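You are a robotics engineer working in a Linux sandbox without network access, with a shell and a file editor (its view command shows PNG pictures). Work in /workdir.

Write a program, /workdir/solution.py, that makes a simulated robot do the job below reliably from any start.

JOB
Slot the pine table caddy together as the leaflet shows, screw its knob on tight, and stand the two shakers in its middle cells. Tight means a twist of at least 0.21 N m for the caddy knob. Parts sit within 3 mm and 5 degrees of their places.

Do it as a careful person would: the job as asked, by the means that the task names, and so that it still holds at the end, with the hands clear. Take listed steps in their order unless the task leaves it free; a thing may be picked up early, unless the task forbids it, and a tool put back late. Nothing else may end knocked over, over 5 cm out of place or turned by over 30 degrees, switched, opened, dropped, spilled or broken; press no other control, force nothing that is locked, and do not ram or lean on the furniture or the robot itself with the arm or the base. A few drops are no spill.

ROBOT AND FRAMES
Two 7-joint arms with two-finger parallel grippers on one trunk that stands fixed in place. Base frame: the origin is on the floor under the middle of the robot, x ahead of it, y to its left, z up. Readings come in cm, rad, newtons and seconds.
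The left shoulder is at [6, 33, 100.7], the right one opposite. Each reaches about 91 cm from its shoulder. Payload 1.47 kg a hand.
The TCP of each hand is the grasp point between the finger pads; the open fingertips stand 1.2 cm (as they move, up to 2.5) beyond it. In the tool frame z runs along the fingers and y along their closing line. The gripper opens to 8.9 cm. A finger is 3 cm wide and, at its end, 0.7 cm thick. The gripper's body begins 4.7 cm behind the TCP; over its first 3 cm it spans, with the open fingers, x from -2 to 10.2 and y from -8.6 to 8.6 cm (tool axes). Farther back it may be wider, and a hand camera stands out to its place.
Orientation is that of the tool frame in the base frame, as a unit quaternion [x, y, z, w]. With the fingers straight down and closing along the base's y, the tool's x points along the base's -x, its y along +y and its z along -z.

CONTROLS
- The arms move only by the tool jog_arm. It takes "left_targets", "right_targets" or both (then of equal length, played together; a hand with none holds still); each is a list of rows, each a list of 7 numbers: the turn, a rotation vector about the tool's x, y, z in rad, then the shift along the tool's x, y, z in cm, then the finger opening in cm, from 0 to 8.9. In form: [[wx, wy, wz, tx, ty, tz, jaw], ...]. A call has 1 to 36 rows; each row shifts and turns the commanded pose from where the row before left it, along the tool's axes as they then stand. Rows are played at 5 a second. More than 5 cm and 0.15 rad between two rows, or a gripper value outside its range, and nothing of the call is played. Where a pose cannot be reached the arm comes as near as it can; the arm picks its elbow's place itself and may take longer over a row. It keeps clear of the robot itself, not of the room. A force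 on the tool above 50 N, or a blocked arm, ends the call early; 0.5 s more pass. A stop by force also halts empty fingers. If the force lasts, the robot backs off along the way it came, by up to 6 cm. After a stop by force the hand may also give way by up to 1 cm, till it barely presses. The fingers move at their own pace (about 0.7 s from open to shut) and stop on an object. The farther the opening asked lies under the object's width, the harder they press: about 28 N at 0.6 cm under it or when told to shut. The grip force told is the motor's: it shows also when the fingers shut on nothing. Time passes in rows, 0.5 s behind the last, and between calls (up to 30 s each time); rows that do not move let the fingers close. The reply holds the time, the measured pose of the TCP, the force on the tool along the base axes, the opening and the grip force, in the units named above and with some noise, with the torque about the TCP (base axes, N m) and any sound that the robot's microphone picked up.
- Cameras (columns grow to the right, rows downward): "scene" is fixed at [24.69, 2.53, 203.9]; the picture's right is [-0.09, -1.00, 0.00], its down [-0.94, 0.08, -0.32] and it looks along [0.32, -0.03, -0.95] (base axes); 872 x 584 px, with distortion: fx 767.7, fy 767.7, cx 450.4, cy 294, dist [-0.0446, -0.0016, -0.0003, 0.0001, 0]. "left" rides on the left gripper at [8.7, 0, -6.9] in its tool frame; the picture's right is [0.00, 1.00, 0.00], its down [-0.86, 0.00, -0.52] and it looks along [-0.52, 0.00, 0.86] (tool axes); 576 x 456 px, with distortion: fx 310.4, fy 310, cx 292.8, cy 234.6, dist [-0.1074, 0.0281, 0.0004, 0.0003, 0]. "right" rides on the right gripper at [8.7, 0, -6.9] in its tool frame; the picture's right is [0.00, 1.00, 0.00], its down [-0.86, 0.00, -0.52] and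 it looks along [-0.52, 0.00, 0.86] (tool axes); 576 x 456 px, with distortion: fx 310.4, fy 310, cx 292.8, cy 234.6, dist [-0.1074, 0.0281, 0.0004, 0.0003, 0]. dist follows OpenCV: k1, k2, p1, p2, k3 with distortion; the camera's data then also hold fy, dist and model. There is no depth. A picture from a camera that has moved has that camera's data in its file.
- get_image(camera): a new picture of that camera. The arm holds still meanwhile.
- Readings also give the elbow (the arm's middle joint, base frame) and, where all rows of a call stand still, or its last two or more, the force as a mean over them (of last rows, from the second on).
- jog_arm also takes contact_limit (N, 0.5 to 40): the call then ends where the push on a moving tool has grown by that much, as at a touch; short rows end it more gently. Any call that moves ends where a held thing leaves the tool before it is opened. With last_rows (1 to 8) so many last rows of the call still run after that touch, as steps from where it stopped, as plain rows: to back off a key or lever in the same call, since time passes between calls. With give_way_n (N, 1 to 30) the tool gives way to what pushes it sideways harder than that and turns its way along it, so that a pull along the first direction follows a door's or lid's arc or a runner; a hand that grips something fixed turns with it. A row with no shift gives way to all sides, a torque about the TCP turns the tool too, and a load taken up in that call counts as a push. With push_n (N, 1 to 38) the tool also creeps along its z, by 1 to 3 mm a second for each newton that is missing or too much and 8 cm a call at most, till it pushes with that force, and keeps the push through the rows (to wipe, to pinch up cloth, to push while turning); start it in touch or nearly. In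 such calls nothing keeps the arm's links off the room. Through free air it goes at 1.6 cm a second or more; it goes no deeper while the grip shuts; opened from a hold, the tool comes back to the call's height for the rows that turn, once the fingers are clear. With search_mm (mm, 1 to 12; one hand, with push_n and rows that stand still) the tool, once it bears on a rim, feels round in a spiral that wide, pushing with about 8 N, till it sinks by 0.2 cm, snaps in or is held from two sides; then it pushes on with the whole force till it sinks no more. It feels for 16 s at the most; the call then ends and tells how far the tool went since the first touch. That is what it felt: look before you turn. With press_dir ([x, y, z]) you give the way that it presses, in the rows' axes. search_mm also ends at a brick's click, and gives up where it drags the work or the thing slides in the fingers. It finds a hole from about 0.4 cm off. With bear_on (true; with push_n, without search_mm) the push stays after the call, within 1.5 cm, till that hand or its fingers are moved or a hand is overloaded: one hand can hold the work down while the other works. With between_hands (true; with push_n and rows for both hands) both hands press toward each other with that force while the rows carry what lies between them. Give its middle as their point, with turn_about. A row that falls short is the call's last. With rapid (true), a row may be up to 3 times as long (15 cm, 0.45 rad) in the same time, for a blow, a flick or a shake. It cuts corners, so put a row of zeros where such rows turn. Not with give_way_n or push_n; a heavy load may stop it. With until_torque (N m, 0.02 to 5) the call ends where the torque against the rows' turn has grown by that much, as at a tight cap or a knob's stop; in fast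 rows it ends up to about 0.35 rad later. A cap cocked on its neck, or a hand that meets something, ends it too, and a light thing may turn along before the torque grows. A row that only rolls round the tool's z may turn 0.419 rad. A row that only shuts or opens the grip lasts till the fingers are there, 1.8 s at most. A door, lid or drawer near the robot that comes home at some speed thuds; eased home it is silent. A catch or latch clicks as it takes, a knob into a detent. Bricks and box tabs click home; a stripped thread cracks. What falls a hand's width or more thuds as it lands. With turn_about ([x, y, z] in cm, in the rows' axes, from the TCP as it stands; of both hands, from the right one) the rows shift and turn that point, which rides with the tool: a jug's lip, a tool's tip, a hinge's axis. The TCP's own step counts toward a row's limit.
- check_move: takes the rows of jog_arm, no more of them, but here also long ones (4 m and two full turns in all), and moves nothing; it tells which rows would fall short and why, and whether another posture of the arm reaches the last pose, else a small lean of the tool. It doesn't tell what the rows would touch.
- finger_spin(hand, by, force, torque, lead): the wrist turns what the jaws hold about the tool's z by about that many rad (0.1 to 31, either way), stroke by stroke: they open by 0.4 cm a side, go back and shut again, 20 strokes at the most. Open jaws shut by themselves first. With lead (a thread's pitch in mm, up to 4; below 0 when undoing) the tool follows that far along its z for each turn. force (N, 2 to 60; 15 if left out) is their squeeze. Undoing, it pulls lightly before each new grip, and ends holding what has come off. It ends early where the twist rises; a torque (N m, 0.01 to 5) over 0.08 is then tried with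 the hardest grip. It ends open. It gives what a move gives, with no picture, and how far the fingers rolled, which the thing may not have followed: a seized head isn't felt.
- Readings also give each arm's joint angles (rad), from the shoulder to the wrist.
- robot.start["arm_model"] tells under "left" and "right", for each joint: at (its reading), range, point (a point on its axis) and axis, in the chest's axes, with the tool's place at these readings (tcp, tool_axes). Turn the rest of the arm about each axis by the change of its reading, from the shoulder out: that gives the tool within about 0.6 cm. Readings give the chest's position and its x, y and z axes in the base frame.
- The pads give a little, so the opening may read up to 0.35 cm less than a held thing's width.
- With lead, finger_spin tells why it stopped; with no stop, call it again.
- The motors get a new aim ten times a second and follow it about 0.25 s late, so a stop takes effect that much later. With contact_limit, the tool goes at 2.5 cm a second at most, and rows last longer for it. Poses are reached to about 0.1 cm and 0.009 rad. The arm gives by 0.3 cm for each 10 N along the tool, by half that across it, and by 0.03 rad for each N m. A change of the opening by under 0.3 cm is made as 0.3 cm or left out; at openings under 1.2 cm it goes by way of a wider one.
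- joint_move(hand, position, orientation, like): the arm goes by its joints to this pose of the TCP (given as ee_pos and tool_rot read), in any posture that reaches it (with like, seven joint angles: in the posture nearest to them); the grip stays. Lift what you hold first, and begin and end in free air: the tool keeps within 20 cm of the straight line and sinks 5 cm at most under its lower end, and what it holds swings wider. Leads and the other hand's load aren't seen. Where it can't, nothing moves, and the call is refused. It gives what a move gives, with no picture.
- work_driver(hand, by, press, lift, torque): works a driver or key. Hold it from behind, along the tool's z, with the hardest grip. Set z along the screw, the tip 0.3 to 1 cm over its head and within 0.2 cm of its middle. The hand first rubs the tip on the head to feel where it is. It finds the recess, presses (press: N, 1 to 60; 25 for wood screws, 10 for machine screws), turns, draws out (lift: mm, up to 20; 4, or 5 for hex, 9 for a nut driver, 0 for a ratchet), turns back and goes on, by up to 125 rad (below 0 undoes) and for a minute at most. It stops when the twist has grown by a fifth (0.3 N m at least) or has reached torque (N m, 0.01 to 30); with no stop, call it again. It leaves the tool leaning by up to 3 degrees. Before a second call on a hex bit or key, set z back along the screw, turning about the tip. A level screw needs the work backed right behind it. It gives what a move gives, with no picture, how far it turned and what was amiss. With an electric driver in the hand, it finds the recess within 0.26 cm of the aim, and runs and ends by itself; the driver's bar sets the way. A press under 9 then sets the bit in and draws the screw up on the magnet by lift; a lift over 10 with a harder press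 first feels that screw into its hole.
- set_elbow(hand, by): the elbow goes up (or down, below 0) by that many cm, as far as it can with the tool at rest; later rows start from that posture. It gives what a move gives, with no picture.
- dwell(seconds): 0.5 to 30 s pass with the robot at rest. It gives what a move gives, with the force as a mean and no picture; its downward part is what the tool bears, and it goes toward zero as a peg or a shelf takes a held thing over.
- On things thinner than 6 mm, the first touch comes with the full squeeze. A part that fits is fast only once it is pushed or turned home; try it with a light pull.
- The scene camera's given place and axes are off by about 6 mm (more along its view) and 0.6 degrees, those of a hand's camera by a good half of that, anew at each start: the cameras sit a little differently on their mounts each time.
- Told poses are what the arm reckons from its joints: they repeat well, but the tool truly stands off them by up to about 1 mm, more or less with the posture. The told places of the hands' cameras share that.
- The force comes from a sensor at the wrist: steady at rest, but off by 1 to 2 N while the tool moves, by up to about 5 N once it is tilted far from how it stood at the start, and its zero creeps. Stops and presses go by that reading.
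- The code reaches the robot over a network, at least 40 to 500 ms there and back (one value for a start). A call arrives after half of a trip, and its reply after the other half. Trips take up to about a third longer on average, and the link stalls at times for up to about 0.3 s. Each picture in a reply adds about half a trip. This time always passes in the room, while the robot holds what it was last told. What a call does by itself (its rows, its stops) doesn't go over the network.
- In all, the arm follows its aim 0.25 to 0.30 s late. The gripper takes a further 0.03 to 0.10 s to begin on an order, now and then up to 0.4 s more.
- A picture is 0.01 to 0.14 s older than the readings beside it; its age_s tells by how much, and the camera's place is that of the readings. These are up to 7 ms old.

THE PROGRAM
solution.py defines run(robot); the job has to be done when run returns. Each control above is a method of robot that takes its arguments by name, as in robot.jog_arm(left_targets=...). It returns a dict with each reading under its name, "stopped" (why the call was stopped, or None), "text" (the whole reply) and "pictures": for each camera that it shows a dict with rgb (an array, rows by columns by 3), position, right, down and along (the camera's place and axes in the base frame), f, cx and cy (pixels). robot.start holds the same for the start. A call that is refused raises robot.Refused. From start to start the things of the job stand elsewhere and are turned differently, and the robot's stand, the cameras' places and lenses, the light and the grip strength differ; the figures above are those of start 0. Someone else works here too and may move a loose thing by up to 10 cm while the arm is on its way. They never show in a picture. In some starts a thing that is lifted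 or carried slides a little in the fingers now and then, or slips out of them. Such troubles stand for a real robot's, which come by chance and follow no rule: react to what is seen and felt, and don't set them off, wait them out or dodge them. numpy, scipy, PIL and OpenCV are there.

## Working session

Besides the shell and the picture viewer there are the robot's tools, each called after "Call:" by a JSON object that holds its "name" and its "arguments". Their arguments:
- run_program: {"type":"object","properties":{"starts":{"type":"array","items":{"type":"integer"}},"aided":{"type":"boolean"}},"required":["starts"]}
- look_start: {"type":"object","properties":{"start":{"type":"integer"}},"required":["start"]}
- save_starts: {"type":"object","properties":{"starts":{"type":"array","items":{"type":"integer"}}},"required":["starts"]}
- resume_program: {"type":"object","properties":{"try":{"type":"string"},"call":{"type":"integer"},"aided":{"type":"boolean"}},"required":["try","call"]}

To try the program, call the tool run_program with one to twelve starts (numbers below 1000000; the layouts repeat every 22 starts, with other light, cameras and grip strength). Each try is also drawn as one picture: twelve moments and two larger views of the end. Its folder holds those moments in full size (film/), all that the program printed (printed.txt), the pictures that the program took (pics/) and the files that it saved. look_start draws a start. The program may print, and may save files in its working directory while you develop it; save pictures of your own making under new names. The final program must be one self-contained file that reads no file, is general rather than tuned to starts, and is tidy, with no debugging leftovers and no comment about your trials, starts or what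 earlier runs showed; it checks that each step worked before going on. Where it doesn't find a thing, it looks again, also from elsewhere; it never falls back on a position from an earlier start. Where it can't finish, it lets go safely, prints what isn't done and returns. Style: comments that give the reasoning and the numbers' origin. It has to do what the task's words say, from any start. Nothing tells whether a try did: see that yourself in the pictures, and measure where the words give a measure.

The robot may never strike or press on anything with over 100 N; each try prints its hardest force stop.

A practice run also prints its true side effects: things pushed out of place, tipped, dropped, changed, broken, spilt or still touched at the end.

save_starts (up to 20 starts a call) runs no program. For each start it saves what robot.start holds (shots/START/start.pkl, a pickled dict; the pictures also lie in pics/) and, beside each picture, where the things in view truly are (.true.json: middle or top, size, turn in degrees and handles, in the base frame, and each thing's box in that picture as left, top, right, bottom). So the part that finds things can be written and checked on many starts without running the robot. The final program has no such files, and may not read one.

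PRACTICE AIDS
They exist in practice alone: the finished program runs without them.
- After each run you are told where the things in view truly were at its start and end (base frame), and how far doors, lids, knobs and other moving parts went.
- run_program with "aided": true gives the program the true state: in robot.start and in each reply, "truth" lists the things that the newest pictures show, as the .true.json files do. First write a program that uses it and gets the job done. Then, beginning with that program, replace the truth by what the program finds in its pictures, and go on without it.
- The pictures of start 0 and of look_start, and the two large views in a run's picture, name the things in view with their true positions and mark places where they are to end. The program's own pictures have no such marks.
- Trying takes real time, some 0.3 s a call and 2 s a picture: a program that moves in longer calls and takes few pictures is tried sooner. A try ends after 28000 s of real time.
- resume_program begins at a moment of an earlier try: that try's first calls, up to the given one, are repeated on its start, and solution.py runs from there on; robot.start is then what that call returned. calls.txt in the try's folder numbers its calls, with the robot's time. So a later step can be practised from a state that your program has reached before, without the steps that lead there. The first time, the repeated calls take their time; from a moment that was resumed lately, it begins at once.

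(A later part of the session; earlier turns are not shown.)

```bash
cd /workdir && cat src/00_head.py src/10_geometry.py src/20_parts.py
```

```text
"""Slots the pine table caddy together, screws its knob tight and stands the shakers in it.

The hand cameras find the parts by matching measured 3-D shapes to the edges and colours in
their pictures. For each part the program picks the arm and grip that suit both where it is and
where it goes, lines it up while the other hand's camera watches from the side, lowers it by
feel, and measures in fresh pictures that it sits in its place. After a slip or a surprise it
looks over the table again and repeats the step. Lengths are in cm, angles in rad.
"""
import collections
import contextlib
import functools
import itertools

import cv2
import numpy as np
from scipy.spatial import cKDTree
from scipy.spatial.distance import cdist
from scipy.spatial.transform import Rotation

EX, EY, EZ = np.eye(3)
DEG = np.pi / 180
norm = np.linalg.norm


class Trouble(Exception):
    """A step did not work out; the text says what was seen or felt."""


# ---------------------------------------------------------------- poses

def vec(*v):
    return np.array(v, float)


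def unit(v):
    return v / np.maximum(norm(v, axis=-1, keepdims=True), 1e-12)


def rot(w):
    """Rotation matrix of a rotation vector."""
    return cv2.Rodrigues(np.array(w, float))[0]


def rotvec(R):
    return Rotation.from_matrix(R).as_rotvec()


def spin(yaw):
    return rot(EZ * yaw)


def wrap(angle, period=2 * np.pi):
    return (angle + period / 2) % period - period / 2


def dot(a, b):
    return (a * b).sum(-1)


def square_to(v, axis):
    """The direction of the part of v that is square to an axis."""
    return unit(v - axis * dot(v, axis)[..., None])


def heading(v):
    return np.arctan2(v[..., 1], v[..., 0])


def angle_about(axis, a, b):
    return np.arctan2(dot(axis, np.cross(a, b)), dot(a, b))


def angle_between(a, b):
    return np.arctan2(norm(np.cross(a, b)), np.dot(a, b))


def swing(a, b):
    """The smallest rotation that takes direction a to direction b."""
    return rot(unit(np.cross(a, b)) * angle_between(a, b))


def tool_axes(yaw, tilt=0.0):
    """Fingers down, camera toward `yaw`, then the fingers swung by `tilt` toward `yaw`."""
    return spin(yaw) @ rot(-EY * tilt) @ np.diag([1.0, -1.0, -1.0])


class Frame:
    """A rigid pose, given in its parent's axes (the base frame if it has none)."""

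    pivot = np.zeros(3)     # the point, in its own axes, about which it is turned

    def __init__(self, t=(0, 0, 0), R=np.eye(3), parent=None):
        self.t, self.R, self.parent = np.array(t, float), np.array(R, float), parent

    def __matmul__(self, other):
        return Frame(self.t + self.R @ other.t, self.R @ other.R)

    def inverse(self):
        return Frame(-self.R.T @ self.t, self.R.T)

    def world(self):
        return self.parent.world() @ self if self.parent else Frame(self.t, self.R)

    def chain(self):
        return [self] + (self.parent.chain() if self.parent else [])

    def put(self, pose, parent=None):
        """Take the given base-frame pose, and from now on ride with `parent`."""
        own = parent.world().inverse() @ pose if parent else pose
        self.t, self.R, self.parent = own.t.copy(), own.R.copy(), parent

    def nudge(self, d):
        """Shift by d[:3] and turn by d[3:], both in the frame's own axes."""
        pivot = self.out(self.pivot + d[:3])
        self.R = self.R @ rot(d[3:])
        self.t = pivot - self.R @ self.pivot

    def moved(self, d):
        return Frame(self.t + d, self.R)

    def toward(self, other, s):
        """The pose a share s of the way to the other."""
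        return Frame(self.t + s * (other.t - self.t), self.R @ rot(s * rotvec(self.R.T @ other.R)))

    def apart(self, other):
        """Distance and angle to another pose."""
        cosine = (np.trace(self.R.T @ other.R) - 1) / 2
        return norm(other.t - self.t), np.arccos(np.clip(cosine, -1, 1))

    def offset_from(self, other):
        """The nudge that takes the other pose to this one."""
        return np.r_[other.into(self.out(self.pivot)) - self.pivot, rotvec(other.R.T @ self.R)]

    def out(self, p):
        return np.asarray(p) @ self.R.T + self.t

    def into(self, p):
        return (np.asarray(p) - self.t) @ self.R

    def carry(self, balls):
        """Balls (x, y, z, radius) given in this frame, in the parent's axes."""
        return np.c_[self.out(balls[:, :3]), balls[:, 3]]


def stack(poses):
    """Many poses as one Frame of arrays, for reckoning with all of them at once."""
    return Frame([p.t for p in poses], [p.R for p in poses])


# ---------------------------------------------------------------- shapes

def rectangle(x0, x1, y0, y1):
    return [(x0, y0), (x1, y0), (x1, y1), (x0, y1)]


def circle(radius, x=0.0, y=0.0, n=24):
    return [(x + radius * np.cos(a), y + radius * np.sin(a))
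            for a in np.arange(n) * 2 * np.pi / n]


def along_line(a, b, spacing, trim=0.0):
    """Evenly spread points from a to b, kept `trim` from the ends, and their direction."""
    length = norm(b - a)
    n = max(1, int(round((length - 2 * trim) / spacing)))
    s = (np.arange(n) + 0.5) / n * max(length - 2 * trim, 0) + min(trim, length / 2)
    d = (b - a) / length
    return a + s[:, None] * d, np.tile(d, (n, 1))


def box_distance(box, points):
    """Distance to a thing's bounding box, below zero inside."""
    d = np.maximum(box.low - points, points - box.high)
    return norm(np.maximum(d, 0), axis=-1) + np.minimum(d.max(-1), 0)


class Prism:
    """An outline drawn out from `lo` to `hi` along one axis.

    `pieces` are convex outlines that together fill it; they give the solid. `holes` are
    outlines cut into the `hi` face.
    """

    def __init__(self, outline, axis, lo, hi, pieces=None, holes=()):
        self.axis, self.others = axis, [i for i in range(3) if i != axis]
        lines = []
        for loop, levels in [(outline, (lo, hi))] + [(h, (hi,)) for h in holes]:
            for a, b in zip(loop, loop[1:] + loop[:1]):
                lines += [(self._point(a, w), self._point(b, w)) for w in levels]
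                if len(levels) == 2:
                    lines.append((self._point(a, lo), self._point(a, hi)))
        # Short edges get closer samples: notches alone fix a board along its length.
        samples = [along_line(a, b, 0.2 if norm(b - a) < 3.5 else 0.5, 0.12)
                   for a, b in lines]
        self.points, self.tangents = (np.vstack(s) for s in zip(*samples))
        self.solids = [self._planes(np.array(p, float), lo, hi) for p in pieces or [outline]]
        corners = np.array([self._point(p, w) for p in outline for w in (lo, hi)])
        self.low, self.high = corners.min(0), corners.max(0)
        _, kept = np.unique(np.rint(self.points / 0.8), axis=0, return_index=True)
        self.balls = np.c_[self.points[kept], np.zeros(len(kept))]

    def _point(self, p, w):
        return np.insert(np.array(p, float), self.axis, w)

    def _planes(self, loop, lo, hi):
        side = np.roll(loop, -1, 0) - loop
        normal = unit(side[:, ::-1] * [1, -1])
        normal *= np.sign(((loop - loop.mean(0)) * normal).sum(1))[:, None]
        up = np.eye(3)[self.axis]
        return (np.vstack([np.insert(normal, self.axis, 0, axis=1), up, -up]),
                np.r_[(normal * loop).sum(1), hi, -lo])

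    def edges(self, eye):
        return self.points, self.tangents

    def hides(self, eye, points):
        """Whether the solid lies between the eye and each point."""
        hidden = np.zeros(len(points), bool)
        for normals, offsets in self.solids:
            # The solid is shrunk by 0.15 mm so that it doesn't hide its own edges.
            room = offsets - 0.015 - normals @ eye
            rate = (points - eye) @ normals.T
            s = room / np.where(np.abs(rate) < 1e-9, 1e-9, rate)
            enter = np.where(rate <= -1e-9, s, 0).max(1)
            leave = np.where(rate > -1e-9, s, 1).min(1)
            hidden |= enter < leave
        return hidden

    def distance(self, points):
        return box_distance(self, points)


def block(x0, x1, y0, y1, z0, z1):
    return Prism(rectangle(x0, x1, y0, y1), 2, z0, z1)


class Turned:
    """A body of revolution about z: (height, radius) pairs, and rings that show as edges."""

    def __init__(self, profile, rings=()):
        self.h, self.r = np.array(profile, float).T
        self.rings = rings
        self.low = vec(-self.r.max(), -self.r.max(), self.h[0])
        self.high = vec(self.r.max(), self.r.max(), self.h[-1])
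        h = np.linspace(self.h[0] + 0.6 * self.r[0], self.h[-1] - 0.6 * self.r[-1], 8)
        self.balls = np.c_[0 * h, 0 * h, h, self.radius(h)]

    def radius(self, h):
        return np.interp(h, self.h, self.r)

    def band(self, h0, h1):
        """Points all round between two heights, with their outward directions."""
        h = np.repeat(np.linspace(h0, h1, 5), 16)
        out = np.tile(np.c_[circle(1, n=16), np.zeros(16)], (5, 1))
        slope = (self.radius(h + 0.04) - self.radius(h - 0.04)) / 0.08
        return (out * self.radius(h)[:, None] + EZ * h[:, None], unit(out - EZ * slope[:, None]))

    def edges(self, eye):
        points, tangents = [np.zeros((0, 3))], [np.zeros((0, 3))]
        slopes = np.diff(self.r) / np.diff(self.h)
        bends = [(h, r, below, above) for h, r, below, above
                 in zip(self.h[1:], self.r[1:], slopes, slopes[1:]) if below > above + 0.1]
        for h, r, *sides in [*self.rings, *(b for b in bends if b[:2] not in self.rings)]:
            ring = np.array(circle(1, n=max(10, int(r * 28))))
            if sides:   # a bend shows as an outline where one of its sides faces away
                below, above = (ring @ eye[:2] > r + slope * (eye[2] - h) for slope in sides)
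                ring = ring[below != above]
            points.append(np.c_[r * ring, np.full(len(ring), h)])
            tangents.append(np.c_[-ring[:, 1], ring[:, 0], np.zeros(len(ring))])
        # Between the bends, the outline is where the line of sight grazes the surface.
        h = np.arange(self.h[0] + 0.1, self.h[-1], 0.2)
        r, slope = self.radius(h), (self.radius(h + 0.04) - self.radius(h - 0.04)) / 0.08
        c = (r + slope * (eye[2] - h)) / max(np.hypot(*eye[:2]), 1e-6)
        h, r, slope, c = (v[np.abs(c) < 0.95] for v in (h, r, slope, c))
        for side in (1, -1):
            a = heading(eye) + side * np.arccos(c)
            p = np.c_[r * np.cos(a), r * np.sin(a), h]
            points.append(p)
            tangents.append(unit(np.cross(np.c_[np.cos(a), np.sin(a), -slope], p - eye)))
        return np.vstack(points), np.vstack(tangents)

    def hides(self, eye, points):
        # Test each ray where it is nearest to the axis, and in slices along the axis.
        d = points - eye
        levels = np.linspace(self.h[0] + 0.05, self.h[-1] - 0.05, 24)
        nearest = -(d[:, :2] @ eye[:2]) / np.maximum((d[:, :2] ** 2).sum(1), 1e-9)
        s = np.c_[nearest, (levels - eye[2]) / np.where(np.abs(d[:, 2:]) < 1e-6, 1e-6, d[:, 2:])]
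        p = eye + np.clip(s, 0, 1)[..., None] * d[:, None]
        return (self.distance(p) < -0.04).any(1)

    def distance(self, points):
        h = points[..., 2]
        side = np.hypot(points[..., 0], points[..., 1]) - self.radius(h)
        end = np.maximum(self.h[0] - h, h - self.h[-1])
        return (np.hypot(np.maximum(side, 0), np.maximum(end, 0))
                + np.minimum(np.maximum(side, end), 0))


class Body(Frame):
    """A thing in the room: its shapes and where it is believed to be."""

    def __init__(self, name, shapes, t=(0, 0, 0), R=np.eye(3), parent=None, patches=()):
        super().__init__(t, R, parent)
        self.name, self.shapes = name, shapes
        self.patches = patches      # (colour, points, normals) on its surface
        self.low = np.min([s.low for s in shapes], 0)
        self.high = np.max([s.high for s in shapes], 0)
        self.pivot = (shapes[0].low + shapes[0].high) / 2
        self.balls = np.vstack([s.balls for s in shapes])   # its rough form, for keeping clear
        self.home = None            # where it belongs in the thing that it rides with
        self.play = np.zeros(6)     # how far it can move about there
        self.tipped = False         # whether it may rest at a slant

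    def middle(self):
        return self.world().out(self.pivot)

    def top(self):
        return (self.world().carry(self.balls) @ vec(0, 0, 1, 1)).max()

    def edges(self, eye):
        """Points on its edges and outlines, with their directions, in the base frame."""
        pose = self.world()
        points, tangents = map(np.vstack, zip(*(s.edges(pose.into(eye)) for s in self.shapes)))
        return pose.out(points), tangents @ pose.R.T

    def hides(self, eye, points):
        pose = self.world()
        eye, points = pose.into(eye), pose.into(points)
        # Only rays that pass through the bounding box need the exact test.
        d = points - eye
        d = np.where(np.abs(d) < 1e-9, 1e-9, d)
        a, b = (self.low - eye) / d, (self.high - eye) / d
        near = np.maximum(np.minimum(a, b).max(1), 0) < np.minimum(np.maximum(a, b).min(1), 1)
        hidden = np.zeros(len(points), bool)
        if near.any():
            hidden[near] = np.any([s.hides(eye, points[near]) for s in self.shapes], 0)
        return hidden

    def distance(self, points):
        """Distance to the body; beyond 8 cm only that to its bounding box."""
        points = self.world().into(points)
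        distance = box_distance(self, points)
        near = distance < 8
        if near.any():
            distance[near] = np.min([s.distance(points[near]) for s in self.shapes], 0)
        return distance


# ---------------------------------------------------------------- the kit, measured (cm)

FLOOR_THICK, POST_TOP = 1.4, 10.1
RAIL_AT = 6.8                       # side rails' distance from the floor's long axis
CROSS_AT = (-10.2, -3.4, 3.4, 10.2)  # cross boards' places along that axis
NOTCH, CHAMFER, TAB = 0.95, 0.25, 1.0
MAT_THICK = 1.2
SHAKER_HEIGHT, KNOB_HEIGHT = 9.6, 7.2


def comb(length, notches, width, edge, root, corner):
    """The convex teeth of one notched edge of a board, from height `root` to `edge`."""
    way = np.sign(edge - root)
    ends = [-length / 2] + [x + s * width / 2 for x in notches for s in (-1, 1)] + [length / 2]
    teeth = []
    for a, b in zip(ends[::2], ends[1::2]):
        ca, cb = (corner if abs(x) == length / 2 else CHAMFER for x in (a, b))
        tooth = [(a, root), (a, edge - way * ca), (a + ca, edge),
                 (b - cb, edge), (b, edge - way * cb), (b, root)]
        teeth.append(list(dict.fromkeys(tooth)))
    return teeth


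def board_shape(length, thick, lower, upper):
    """A board on edge (x along it, z up) from the teeth of its lower and upper edges."""
    bottom, top = sum(lower, []), sum(upper, [])
    z0, z1 = bottom[0][1], top[0][1]
    if bottom[0][0] > -length / 2:
        bottom = [(-length / 2, z0)] + bottom + [(length / 2, z0)]
    else:
        bottom = bottom[1:-1]
    deep = [[(x, z + 0.1 * way * (z == root)) for x, z in tooth]
            for teeth, way, root in ((lower, 1, z0), (upper, -1, z1)) for tooth in teeth]
    web = [rectangle(-length / 2, length / 2, z0, z1)]
    return Prism(bottom + top[-2:0:-1], 1, -thick / 2, thick / 2, web + deep)


def tab(x):
    return [(x + dx, z) for dx, z in [(-1.45, TAB), (-1.45, CHAMFER), (CHAMFER - 1.45, 0),
                                      (1.45 - CHAMFER, 0), (1.45, CHAMFER), (1.45, TAB)]]


# Each part's origin is the middle of its underside.
SIDE_RAIL = [board_shape(24, 0.8, [tab(-6.8), tab(6.8)],
                         comb(24, CROSS_AT, NOTCH, 5.6, 3.3, 0.45))]
CROSS_BOARD = [board_shape(17, 0.8, comb(17, (-RAIL_AT, RAIL_AT), NOTCH, 0, 2.3, 0),
                           comb(17, (0,), 1.55, 6.0, 3.0, 0.45))]
MIDDLE_RAIL = [board_shape(24, 1.4, comb(24, CROSS_AT, NOTCH, 0, 3.0, 0),
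                           comb(24, (), 0, 7.2, 5.0, 0.45)),
               Turned([(7.1, 0.0), (7.2, 0.0)], [(7.2, 0.4)])]
FLOOR = [Prism(rectangle(-12, 12, -8.5, 8.5), 2, 0, FLOOR_THICK,
               holes=[rectangle(x - 1.525, x + 1.525, y - NOTCH / 2, y + NOTCH / 2)
                      for x in (-6.8, 6.8) for y in (-RAIL_AT, RAIL_AT)]),
         Turned([(FLOOR_THICK, 0.3), (POST_TOP, 0.3)])]
MAT = [block(-16.5, 16.5, -36, 36, -MAT_THICK, 0)]    # origin in its top
SHAKER = [Turned([(0, 1.83), (0.3, 1.98), (4.9, 1.95), (8.0, 1.7), (9.05, 1.74), (9.6, 1.2)],
                 [(0, 1.83), (7.95, 1.72), (9.05, 1.74), (9.6, 1.2)])]
KNOB = [Turned([(0, 1.17), (1.8, 1.17), (1.81, 0.87), (3.5, 0.78), (4.5, 1.33), (5.8, 1.57),
                (6.7, 1.38), (7.2, 0.87)], [(0, 1.17), (1.8, 1.17), (7.2, 0.87)])]
RACK_BASE = 0.5

# Play as standard deviations (cm, rad): slots are 1.5 to 2 mm wider than the boards.
RACK_PLAY = vec(0.15, 0.05, 0.02, 1 * DEG, 0.1 * DEG, 0.3 * DEG)
JOINT_PLAY = vec(0.04, 0.04, 0.02, 0.7 * DEG, 0.1 * DEG, 0.2 * DEG)


def flat_patch(colour, xs, ys, zs, normal):
    points = np.array(list(itertools.product(xs, ys, zs)), float)
    return colour, points, np.tile(normal, (len(points), 1))


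def new_floor():
    slots = [x + d for x in (-6.8, 6.8) for d in (-0.8, 0, 0.8)]
    return Body("caddy floor", FLOOR, patches=[
        flat_patch("wood", (-11, -4, 4, 11), (-7.8, -3, 3, 7.8), [FLOOR_THICK], EZ),
        flat_patch("dark", slots, (-RAIL_AT, RAIL_AT), [FLOOR_THICK], EZ)])


def new_board(name, shapes):
    length, half, height = shapes[0].high
    xs = [s * x for x in (1.6, 2.4, 4.6, 5.6, 8.0, 9.0) for s in (-1, 1) if x < length - 0.4]
    faces = [flat_patch("wood", xs, [0], [height], EZ)]
    faces += [flat_patch("wood", xs, [s * half], (2, height - 1), s * EY) for s in (-1, 1)]
    return Body(name, shapes, patches=[("wood", *(np.vstack([f[k] for f in faces]) for k in (1, 2)))])


def new_rack(name, length, width, boards):
    """A rack with its boards, given as (name, shapes, place across the rack)."""
    shapes = [block(-length / 2, length / 2, -width / 2, width / 2, 0, RACK_BASE)]
    for _, board, y in boards:
        for s in (-1, 1):
            rib = y + s * (board[0].high[1] + 0.3)
            shapes.append(block(-length / 2, length / 2, rib - 0.2, rib + 0.2, RACK_BASE, 2.1))
    between = [(a[2] + b[2]) / 2 for a, b in zip(boards, boards[1:])]
    rack = Body(name, shapes, patches=[flat_patch("grey", (-4, -2, 0, 2, 4), between, [RACK_BASE], EZ)])
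    parts = [new_board(part, board) for part, board, _ in boards]
    for part, (_, _, y) in zip(parts, boards):
        part.home, part.play = Frame((0, y, RACK_BASE)), RACK_PLAY
        part.put(part.home, rack)
    return rack, parts


def new_shaker():
    """Salt and pepper look the same from above and may go into either cell."""
    lid = flat_patch("grey", (-0.9, 0, 0.9), (-0.2, 0.2), [SHAKER_HEIGHT], EZ)
    cap = (np.vstack(pair) for pair in zip(lid[1:], SHAKER[0].band(8.6, 9.5)))
    return Body("shaker", SHAKER, patches=[("spice", *SHAKER[0].band(1.5, 7)), ("grey", *cap)])


def new_knob():
    return Body("knob", KNOB, patches=[("brass", *KNOB[0].band(0.3, 1.5)),
                                       ("red", *KNOB[0].band(3.8, 6.9))])


OPEN = 8.9


def fingertip(gap):
    """How far the tips stand beyond the TCP: they swing on 5.5 cm links, from 1.2 to 2.5 cm."""
    return np.sqrt(5.5 ** 2 - (gap / 2 - 0.85) ** 2) - 3.0


@functools.lru_cache(None)
def hand_shapes(gap):
    """What a hand hides in pictures (tool frame), a little too large."""
    tip = fingertip(gap)
    shapes = [block(-3.9, 3.9, -5.2, 5.2, -27, -6.0), block(-2.2, 3.3, -4.3, 4.3, -6, -4.3)]
    for s in (1, -1):
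        finger = rectangle(0, 0.9, tip - 4.3, tip + 0.1)
        link = [(0, tip - 2.6), (1.6, tip - 2.6), (5.6 - gap / 2.6, -7), (-gap / 4, -7)]
        shapes += [Prism([(s * (gap / 2 + y), z) for y, z in outline], 0, -half, half)
                   for outline, half in ((finger, 1.6), (link, 1.5))]
    return shapes


# A hand without its fingers, as balls (x, y, z, radius) in its tool frame.
PALM = np.array([*((x, y, -5.7, 1.0) for x in (-1, 2) for y in (-3, -1, 1, 3)),      # front face
                 *((0, y, -6.7, 2.0) for y in (-2, 0, 2)),
                 *((0.3, y, -9, 2.6) for y in (-3.3, 3.3)),
                 *((0, 0, z, 4.3) for z in (-12, -15.5, -19, -22.5)),                # housing
                 *((-4.4, y, z, 1.9) for y in (-1.2, 1.2) for z in (-9.5, -12.5)),   # its side box
                 (9.4, 0, -8.1, 2.4), (6.5, 0, -11, 1.8)])                           # camera


@functools.lru_cache(None)
def hand_balls(gap):
    """The whole hand as balls: palm, fingers and their links."""
    tip, balls = fingertip(gap), list(PALM)
    for s in (1, -1):
        for back in np.arange(5) * 0.7:
            r = 0.38 + 0.06 * back
            balls += [(x, s * (gap / 2 + r), tip - 0.35 - back, r)
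                      for x in np.linspace(r - 1.55, 1.55 - r, 4)]
        for y, back, r in ((1.1, 4.3, 1.1), (1.9, 5.4, 1.4), (2.7, 6.6, 1.5)):
            balls += [(x, s * (gap / 2 + y), tip - back, r) for x in (-0.5, 0.5)]
    return np.array(balls)
```

```bash
cd /workdir && cat src/30_vision.py
```

```text
# ---------------------------------------------------------------- pictures

def sample(image, uv):
    """The image's values at sub-pixel places."""
    flat = uv.reshape(-1, 2).astype(np.float32)
    grid = np.pad(flat, ((0, -len(flat) % 256 + 256), (0, 0))).reshape(-1, 256, 2)
    values = cv2.remap(image, grid, None, cv2.INTER_LINEAR, borderMode=cv2.BORDER_REPLICATE)
    return values.reshape(-1, *image.shape[2:])[:len(flat)].reshape(uv.shape[:-1] + image.shape[2:])


def ramp(x, x0, x1):
    return np.clip((x - x0) / (x1 - x0), 0, 1)


def chroma(rgb):
    """Log ratios red/green and blue/green, which shadows hardly change."""
    log = np.log(cv2.GaussianBlur(rgb.astype(np.float32), (0, 0), 0.8) + 8)
    return log[..., 0] - log[..., 1], log[..., 2] - log[..., 1]


def white_balance(rgb):
    """Channel gains that bring the green cutting board to its usual colour."""
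    u, v = chroma(rgb)
    green = (u < -0.08) & (v < -0.03) & (rgb[..., 1] > 50)
    if green.mean() < 0.02:
        return np.ones(3, np.float32)
    return (vec(125, 155, 132) / np.median(rgb[green], 0)).astype(np.float32)


def classify(rgb):
    """Soft colour classes. Typical (u, v): cutting board (-.21, -.16), pine (.16...6, -.4...-.7),
    brass (.3, -1.35), the knob's wood (.6, -.47), steel, salt and racks (0, 0)."""
    u, v = chroma(rgb)
    bright = cv2.GaussianBlur(rgb.max(2).astype(np.float32), (0, 0), 0.8)
    grey = ramp(u, -0.17, -0.11) * ramp(u - 0.5 * v, 0.32, 0.2)
    return {"green": ramp(u, -0.07, -0.13) * ramp(v, 0.03, -0.03),
            "wood": ramp(u - 0.5 * v, 0.1, 0.25),
            "brass": ramp(-v - 1.2 * u, 0.3, 0.65),
            "red": ramp(u + 0.5 * v, 0.1, 0.26) * ramp(bright, 200, 150),
            "grey": grey,
            "spice": np.maximum(grey, ramp(bright, 110, 70)),
            "dark": ramp(bright, 110, 70)}


class View:
    """A picture with its camera: told pose, then the mount's error, then the arm's."""

    def __init__(self, picture, mount=None, blockers=()):
        self.rgb = np.asarray(picture["rgb"]).astype(np.float32)
        self.size = vec(self.rgb.shape[1], self.rgb.shape[0])
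        self.focal = vec(picture["f"], picture.get("fy", picture["f"]))
        self.centre = vec(picture["cx"], picture["cy"])
        self.dist = np.array(picture.get("dist", np.zeros(5)), float)
        u, _, v = np.linalg.svd(np.array([picture[k] for k in ("right", "down", "along")]).T)
        self.told = Frame(picture["position"], u @ v)
        self.mount, self.slack = mount or Frame(), Frame()
        self.blockers = list(blockers)
        self.gain, self._colours = white_balance(self.rgb), None
        smooth = cv2.GaussianBlur(self.rgb, (0, 0), 0.7)
        self.gx = cv2.Sobel(smooth, cv2.CV_32F, 1, 0, scale=1 / 8)
        self.gy = cv2.Sobel(smooth, cv2.CV_32F, 0, 1, scale=1 / 8)
        self.light = cv2.GaussianBlur(self.rgb.max(2), (0, 0), 4) + 30

    def colours(self):
        """How well each pixel fits each colour, from 0 to 1."""
        if self._colours is None:
            self._colours = classify(self.rgb * self.gain)
        return self._colours

    def camera(self):
        return self.told @ self.mount @ self.slack

    def project(self, points):
        p = self.camera().into(points)
        z = np.maximum(p[..., 2], 1e-3)
        x, y = np.clip(p[..., 0] / z, -2, 2), np.clip(p[..., 1] / z, -2, 2)
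        k1, k2, p1, p2, k3 = self.dist
        r = x * x + y * y
        g = 1 + r * (k1 + r * (k2 + r * k3))
        return np.stack([x * g + 2 * p1 * x * y + p2 * (r + 2 * x * x),
                         y * g + p1 * (r + 2 * y * y) + 2 * p2 * x * y], -1) * self.focal + self.centre

    def shows(self, points, bodies=(), border=4):
        """Whether each point is in the picture and hidden by no body and no hand."""
        uv = self.project(points)
        seen = ((uv > border) & (uv < self.size - 1 - border)).all(-1)
        seen &= self.camera().into(points)[:, 2] > 2
        for body in [*self.blockers, *bodies]:
            if seen.any():
                seen[seen] = ~body.hides(self.camera().t, points[seen])
        return seen


# ---------------------------------------------------------------- fitting edges

class Edges:
    """The visible edge points of some bodies in one view, and the picture across them."""

    def __init__(self, view, bodies, others, span):
        self.view, self.bodies = view, bodies
        eye = view.camera().t
        points, tangents = zip(*(body.edges(eye) for body in bodies))
        own = np.vstack([body.world().into(p) for body, p in zip(bodies, points)])
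        owner = np.repeat(np.arange(len(bodies)), list(map(len, points)))
        points, tangents = np.vstack(points), np.vstack(tangents)
        uv = view.project(points)
        way = (view.project(points + 0.01 * tangents) - uv) / 0.01
        scale = view.focal[0] / norm(points - eye, axis=1)
        keep = norm(way, axis=1) > 0.3 * scale     # not seen end on
        keep[keep] = view.shows(points[keep], list(dict.fromkeys([*bodies, *others])))
        keep[keep] = self._alone(uv[keep], unit(way[keep]), scale[keep])
        self.own, self.owner, self.uv, self.tangents = own[keep], owner[keep], uv[keep], tangents[keep]
        way = unit(way[keep])
        self.normal = way[:, ::-1] * [1, -1]
        self.steps = np.arange(-span, span + 0.1, 0.5)
        self._scan(way)

    @staticmethod
    def _alone(uv, way, scale):
        """Parallel edges 0.6 to 2.5 px apart blur into one and would bias the fit."""
        alone = np.ones(len(uv), bool)
        if len(uv):
            i, j = cKDTree(uv).query_pairs(0.25 * min(scale.max(), 30) + 2.5, output_type="ndarray").T
            d = uv[j] - uv[i]
            across = np.abs(d[:, 0] * way[i, 1] - d[:, 1] * way[i, 0])
            clash = ((np.abs((way[i] * way[j]).sum(1)) > 0.97) & (across > 0.6) & (across < 2.5)
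                     & (np.abs((d * way[i]).sum(1)) < 0.26 * scale[i]))
            alone[i[clash]] = alone[j[clash]] = False
        return alone

    def _scan(self, way):
        view, n = self.view, self.normal
        line = self.uv[:, None] + self.steps[:, None] * n[:, None]
        gx, gy = (sum(sample(g, line + s * way[:, None]) for s in (-1, 1)) / 2
                  for g in (view.gx, view.gy))
        across = norm(gx * n[:, None, :1] + gy * n[:, None, 1:], axis=2)
        along = norm(gx * way[:, None, :1] + gy * way[:, None, 1:], axis=2)
        contrast = np.maximum(across - along, 0) / sample(view.light, line)
        # Saturating, so a faint edge of wood on wood counts nearly as much as a bright one.
        self.strength = contrast ** 2 / (contrast ** 2 + 0.03 ** 2)
        a, b, c = across[:, :-2], across[:, 1:-1], across[:, 2:]
        self.peak_strength = np.where((b > a) & (b >= c), self.strength[:, 1:-1], 0)
        self.peak_at = self.steps[1:-1] + 0.25 * np.clip((a - c) / np.minimum(a - 2 * b + c, -1e-6), -1, 1)

    def points(self):
        points = np.zeros_like(self.own)
        for i, body in enumerate(self.bodies):
            points[self.owner == i] = body.world().out(self.own[self.owner == i])
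        return points

    def shift(self, points):
        """How far each edge point has moved across its edge since the scan (px)."""
        return ((self.view.project(points) - self.uv) * self.normal).sum(1)

    def slopes(self, frames):
        """The shifts, and their derivatives by a nudge of each frame (6 columns a frame)."""
        view, points = self.view, self.points()
        shift = self.shift(points)
        g = np.stack([(self.shift(points + 0.01 * e) - shift) / 0.01 for e in np.eye(3)], 1)
        J = np.zeros((len(points), 6 * len(frames)))
        for k, frame in enumerate(frames):
            if frame is view.slack or frame is view.mount:
                pose, moves = view.camera(), -np.ones(len(points))
            else:
                riders = [i for i, b in enumerate(self.bodies) if frame in b.chain()]
                pose, moves = frame.world(), np.isin(self.owner, riders)
            if moves.any():
                turn = np.cross(points - pose.out(frame.pivot), g)
                J[:, 6 * k:6 * k + 6] = moves[:, None] * np.c_[g @ pose.R, turn @ pose.R]
        return shift, J

    def match(self, shift, blur):
        """Each point's soft match among the peaks near it: its miss (px) and its weight."""
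        miss = self.peak_at - shift[:, None]
        w = self.peak_strength * np.exp(-0.5 * (miss / blur) ** 2)
        total = w.sum(1)
        return (w * miss).sum(1) / (total + 1e-9), total / (total + 0.25)

    def agreement(self):
        """Each point's edge strength where the model puts it, from 0 to 1."""
        miss = self.peak_at - self.shift(self.points())[:, None]
        return (self.peak_strength * np.exp(-0.5 * (miss / 1.0) ** 2)).max(1, initial=0)


def sweep(views, bodies, others, frame, ranges, span=16):
    """Try a grid of nudges of one frame and keep the best; ranges: {axis: (half width, step)}."""
    axes = list(ranges)
    grids = [np.arange(-round(w / s), round(w / s) + 1) * s for w, s in ranges.values()]
    tries = np.array(list(itertools.product(*grids)))
    score = np.zeros(len(tries))
    for view in views:
        edges = Edges(view, bodies, others, span)
        shift, J = edges.slopes([frame])
        used = np.flatnonzero(np.abs(J).sum(1) > 0)
        if not len(used):
            continue
        used = used[::1 + len(used) // 500]
        ridge = cv2.GaussianBlur(edges.peak_strength[used].astype(np.float32), (13, 1), 2.0)
        ridge = np.pad(ridge, ((0, 0), (1, 1)))
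        at = (shift[used] + tries @ J[used][:, axes].T - edges.steps[0]) * 2
        at = np.clip(np.rint(at), 0, ridge.shape[1] - 1).astype(int)
        score += ridge[np.arange(len(used)), at].sum(1)
    d = np.zeros(6)
    d[axes] = tries[np.argmax(score - 1e-6 * np.abs(tries).sum(1))]
    frame.nudge(d)


def fit(views, bodies, others, free, blurs=(2.5, 1.5, 0.8), expected=None):
    """Adjust frames till the bodies' edges lie on the pictures' edges.

    free: {frame: six standard deviations (cm, rad) of its place and turn; 0 holds it}. A frame
    is drawn toward `expected[frame]`, else toward where it stood; a camera's error toward none.
    Returns {body: (mean agreement, number of points seen)}.
    """
    frames = list(free)
    sigma = np.concatenate([free[f] for f in frames] or [[]])
    active = sigma > 0
    cameras = [f for v in views for f in (v.mount, v.slack)]
    homes = [Frame() if f in cameras else Frame(f.t, f.R) for f in frames]
    homes = [(expected or {}).get(f, h) for f, h in zip(frames, homes)]
    for blur in blurs:
        scans = [Edges(v, bodies, others, 2.5 * blur + 2) for v in views]
        for _ in range(4 if frames else 0):
            off = np.concatenate([f.offset_from(h) for f, h in zip(frames, homes)])
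            A, b = np.diag(sigma[active] ** -2.0), -off[active] / sigma[active] ** 2
            for edges in scans:
                shift, J = edges.slopes(frames)
                miss, w = edges.match(shift, blur)
                # Neighbouring points share their errors, so each counts as good to about 1 px.
                J = J[:, active]
                A, b = A + J.T @ (w[:, None] * J), b + J.T @ (w * miss)
            step = np.zeros(len(sigma))
            step[active] = np.linalg.solve(A, b)
            for frame, d in zip(frames, step.reshape(-1, 6)):
                frame.nudge(d)
    owner = np.concatenate([e.owner for e in scans])
    agree = np.concatenate([e.agreement() for e in scans])
    return {body: (agree[owner == i].sum() / max(1, (owner == i).sum()), int((owner == i).sum()))
            for i, body in enumerate(bodies)}


def colour_match(views, body, others, unseen=0.0):
    """How well the body's colours show where it is believed to be. The worst patch counts most,
    but not alone, since metal takes on the colour of what it mirrors."""
    pose, scores = body.world(), []
    for colour, points, normals in body.patches:
        points, values = pose.out(points), []
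        for view in views:
            p = points[(unit(view.camera().t - points) * (normals @ pose.R.T)).sum(1) > 0.35]
            p = p[view.shows(p, [b for b in others if b is not body])]
            values += list(sample(view.colours()[colour], view.project(p)))
        if len(values) >= 4:
            scores.append(np.mean(values))
    return (2 * min(scores) + max(scores)) / 3 if scores else unseen


# ---------------------------------------------------------------- searching the table

class Plan:
    """A view redrawn from straight above, for any height, over the room the arms can reach.
    Edges that known things account for are dimmed, so that what is new stands out."""

    CELL, BINS = 0.2, 12
    X, Y = np.arange(30, 105, CELL), np.arange(-80, 80, CELL)
    MARGIN = 76     # cells; no template reaches farther than 15 cm from its middle

    def __init__(self, view, known=(), dimmed=0.3):
        self.view, self.eye, self.dimmed = view, view.camera().t, dimmed
        self.levels, self.maps = {}, {}
        edges = [body.edges(self.eye) for body in known] + [np.zeros((2, 0, 3))]
        points, tangents = map(np.vstack, zip(*edges))
        seen = view.shows(points, known)
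        self.old = points[seen], tangents[seen]

    def level(self, z):
        """For each cell at this height: its pixel, and whether the picture shows it."""
        if z not in self.levels:
            grid = np.stack(np.broadcast_arrays(self.X[2::5, None], self.Y[None, 2::5], z), -1)
            seen = self.view.shows(grid.reshape(-1, 3), border=0).reshape(grid.shape[:2])
            uv, seen = (cv2.resize(m.astype(np.float32), None, fx=5, fy=5)
                        for m in (self.view.project(grid), seen))
            self.levels[z] = uv, seen > 0.9
        return self.levels[z]

    def warp(self, image, z):
        return cv2.remap(image, self.level(z)[0], None, cv2.INTER_LINEAR)

    def slide(self, points, heights):
        """The points moved along their lines of sight to other heights."""
        ray = points - self.eye
        return self.eye + ray * (heights - self.eye[2]) / ray[..., 2:]

    def cells(self, z, points, tangents):
        """Where edge points show at a height: the number of their direction, and their cell."""
        flat = self.slide(points, z)
        way = heading(self.slide(points + 0.01 * tangents, z) - flat)
        i, j = (np.clip(np.rint((flat[..., k] - axis[0]) / self.CELL).astype(int), 0, len(axis) - 1)
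                for k, axis in enumerate((self.X, self.Y)))
        return np.rint(way * self.BINS / np.pi).astype(int) % self.BINS, i, j

    def explained(self, z):
        """For each direction, the cells in which a known thing has such an edge."""
        (points, tangents), cells = self.old, np.zeros((self.BINS, len(self.X), len(self.Y)), np.uint8)
        for step in (-0.15, 0.15):
            k, i, j = self.cells(z, points + step * tangents, tangents)
            cells[(k + [[-1], [0], [1]]) % self.BINS, i, j] = 1
        return np.array([cv2.dilate(layer, np.ones((5, 5))) for layer in cells]) > 0

    def colour(self, z, name):
        """A colour class, from 0 to 255."""
        if (z, name) not in self.maps:
            values = self.warp(self.view.colours()[name], z)
            self.maps[z, name] = (255 * values * self.level(z)[1]).astype(np.uint8)
        return self.maps[z, name]

    def edges(self, z):
        """For each direction, the edges that run that way, from 0 to 255."""
        if z not in self.maps:
            image = cv2.GaussianBlur(self.warp(self.view.rgb, z), (0, 0), 0.6)
            light = (self.warp(self.view.light, z) + 1) ** 2
            gy, gx = (cv2.Sobel(image, cv2.CV_32F, *d, scale=1 / 8) for d in ((1, 0), (0, 1)))
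            xx, xy, yy = ((a * b) @ np.ones(3, np.float32) / light
                          for a, b in ((gx, gx), (gx, gy), (gy, gy)))
            scale, layers = 255 * self.level(z)[1] / (xx + yy + 0.05 ** 2), []
            for k, old in enumerate(self.explained(z)):
                c, s = (float(f(k * np.pi / self.BINS)) for f in (np.cos, np.sin))
                along = np.maximum(c * c * xx + 2 * c * s * xy + s * s * yy, 0)
                layer = cv2.blur(np.maximum(xx + yy - 6 * along, 0) * scale.astype(np.float32), (3, 3))
                layer[old] *= self.dimmed
                layers.append(layer.astype(np.uint8))
            self.maps[z] = np.array(layers)
        return self.maps[z]

    def strength(self, z, points, tangents):
        """How well each set of edge points shows, from 0 to 1."""
        return self.edges(z)[self.cells(z, points, tangents)].mean(-1) / 255

    def search(self, marks, yaws, count):
        """The best places for a template, as (score, Frame)."""
        m = self.MARGIN
        rows, cols = len(self.X) - m, len(self.Y) - m
        best = best_yaw = np.zeros(((rows - m + 1) // 2, (cols - m + 1) // 2), np.float32)
        for yaw in yaws:
            total, R = np.zeros_like(best), spin(yaw)
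            for point, what, weight in marks:
                i, j = np.rint((R @ point)[:2] / self.CELL).astype(int)
                z = round(point[2] * 2) / 2
                layer = (self.colour(z, what) if isinstance(what, str) else
                         self.edges(z)[int(round((what + yaw) * self.BINS / np.pi)) % self.BINS])
                total += np.float32(weight / 255) * layer[m + i:rows + i:2, m + j:cols + j:2]
            best, best_yaw = np.maximum(best, total), np.where(total > best, yaw, best_yaw)
        found = []
        for _ in range(count):
            i, j = np.unravel_index(np.argmax(best), best.shape)
            place = Frame((self.X[m + 2 * i], self.Y[m + 2 * j], 0), spin(best_yaw[i, j]))
            found.append((best[i, j], place))
            best[max(i - 5, 0):i + 6, max(j - 5, 0):j + 6] = 0
        return found


def template(bodies):
    """How bodies that stand about the origin look from above, as marks (point, what, weight):
    `what` is a colour or an edge's direction. Edges weigh 1 in all, colours 0.4."""
    eye, colours, points, tangents = vec(0, 0, 5000), [], [], []
    for body in bodies:
        pose = body.world()
        for shape in body.shapes:
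            p, t = shape.edges(pose.into(eye))
            p, t = pose.out(p), t @ pose.R.T
            keep = (np.abs(t[:, 2]) < 0.8) & ~np.any([b.hides(eye, p) for b in bodies], 0)
            if isinstance(shape, Prism) and abs(pose.R[2]).max() > 0.999:
                keep &= p[:, 2] > p[:, 2].max() - 0.3   # only a face's upper edge always shows
            points.append(p[keep])
            tangents.append(t[keep])
        for colour, p, normals in body.patches:
            p = pose.out(p)[(normals @ pose.R.T)[:, 2] > 0.5]
            p = p[:: 1 + len(p) // 14]
            colours += [(q, colour, 1 / len(p)) for q in p]
    total = sum(weight for _, _, weight in colours)
    points, tangents = np.vstack(points), np.vstack(tangents)
    used = np.random.default_rng(0).permutation(len(points))[:110]
    return ([(q, colour, 0.4 * weight / total) for q, colour, weight in colours]
            + [(points[i], heading(tangents[i]), 1 / len(used)) for i in used])


def straight_edges(plans, z, heights, allowed):
    """Straight edges in space, 11 cm long, that all plans show at height z; the best first, each as
    a Frame with x along it. An edge from one plan is slid along its lines of sight to suit the rest."""
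    xs, found = np.linspace(-5.5, 5.5, 23), []
    pairs = np.array([p for p in itertools.product(heights, heights) if abs(p[0] - p[1]) < 8])
    for own in plans:
        marks = [(vec(x, 0, z), 0.0, 1 / len(xs)) for x in xs]
        for _, place in own.search(marks, np.arange(0, np.pi, 2 * DEG), 80):
            ends = own.slide(place.out([(xs[0], 0, z), (xs[-1], 0, z)]), pairs[..., None])
            middle, span = ends.mean(1), ends[:, 1] - ends[:, 0]
            points = middle[:, None] + xs[:, None] / 11 * span[:, None]
            scores = allowed(middle) * sum(plan.strength(z, points, span[:, None]) for plan in plans)
            best = np.argmax(scores)
            found.append((scores[best], Frame(middle[best], swing(EX, unit(span[best])))))
    edges = []
    for score, edge in sorted(found, key=lambda hit: -hit[0]):
        ends = edge.out([-4 * EX, 4 * EX])
        if score and all(np.any(np.abs(e.into(ends)) > (12, 0.6, 1.0)) for e in edges):
            edges.append(edge)
    return edges


def board_along(edge, board, plans, z):
    """The best pose for a board that has this as a long edge of one face, as (score, pose)."""
    shape, (_, half, height) = board.shapes[0], board.high
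    face = np.flatnonzero(shape.points[:, 1] > half - 0.01)[::3]
    shifts, best = np.arange(-8, 8.1, 0.3)[:, None] * EX, (-1, None)
    for rim, roll in itertools.product((TAB * (board.shapes is SIDE_RAIL), height), range(0, 360, 12)):
        plane = edge @ Frame(R=rot(EX * roll * DEG)) @ Frame(-rim * EZ)
        points = plane.out(shape.points[face] * [1, 0, 1] + shifts[:, None])
        facing = np.array([unit(plan.eye - edge.t) @ plane.R[:, 1] for plan in plans])
        weights = np.minimum(np.abs(facing) / 0.4, 1)       # a face seen edge on tells nothing
        scores = sum(w * plan.strength(z, points, shape.tangents[face] @ plane.R.T)
                     for w, plan in zip(weights, plans)) / (weights.sum() + 0.5)
        if scores.max() > best[0]:
            behind = -np.sign(facing.sum()) * half * EY
            best = scores.max(), plane @ Frame(shifts[np.argmax(scores)] + behind)
    return best
```

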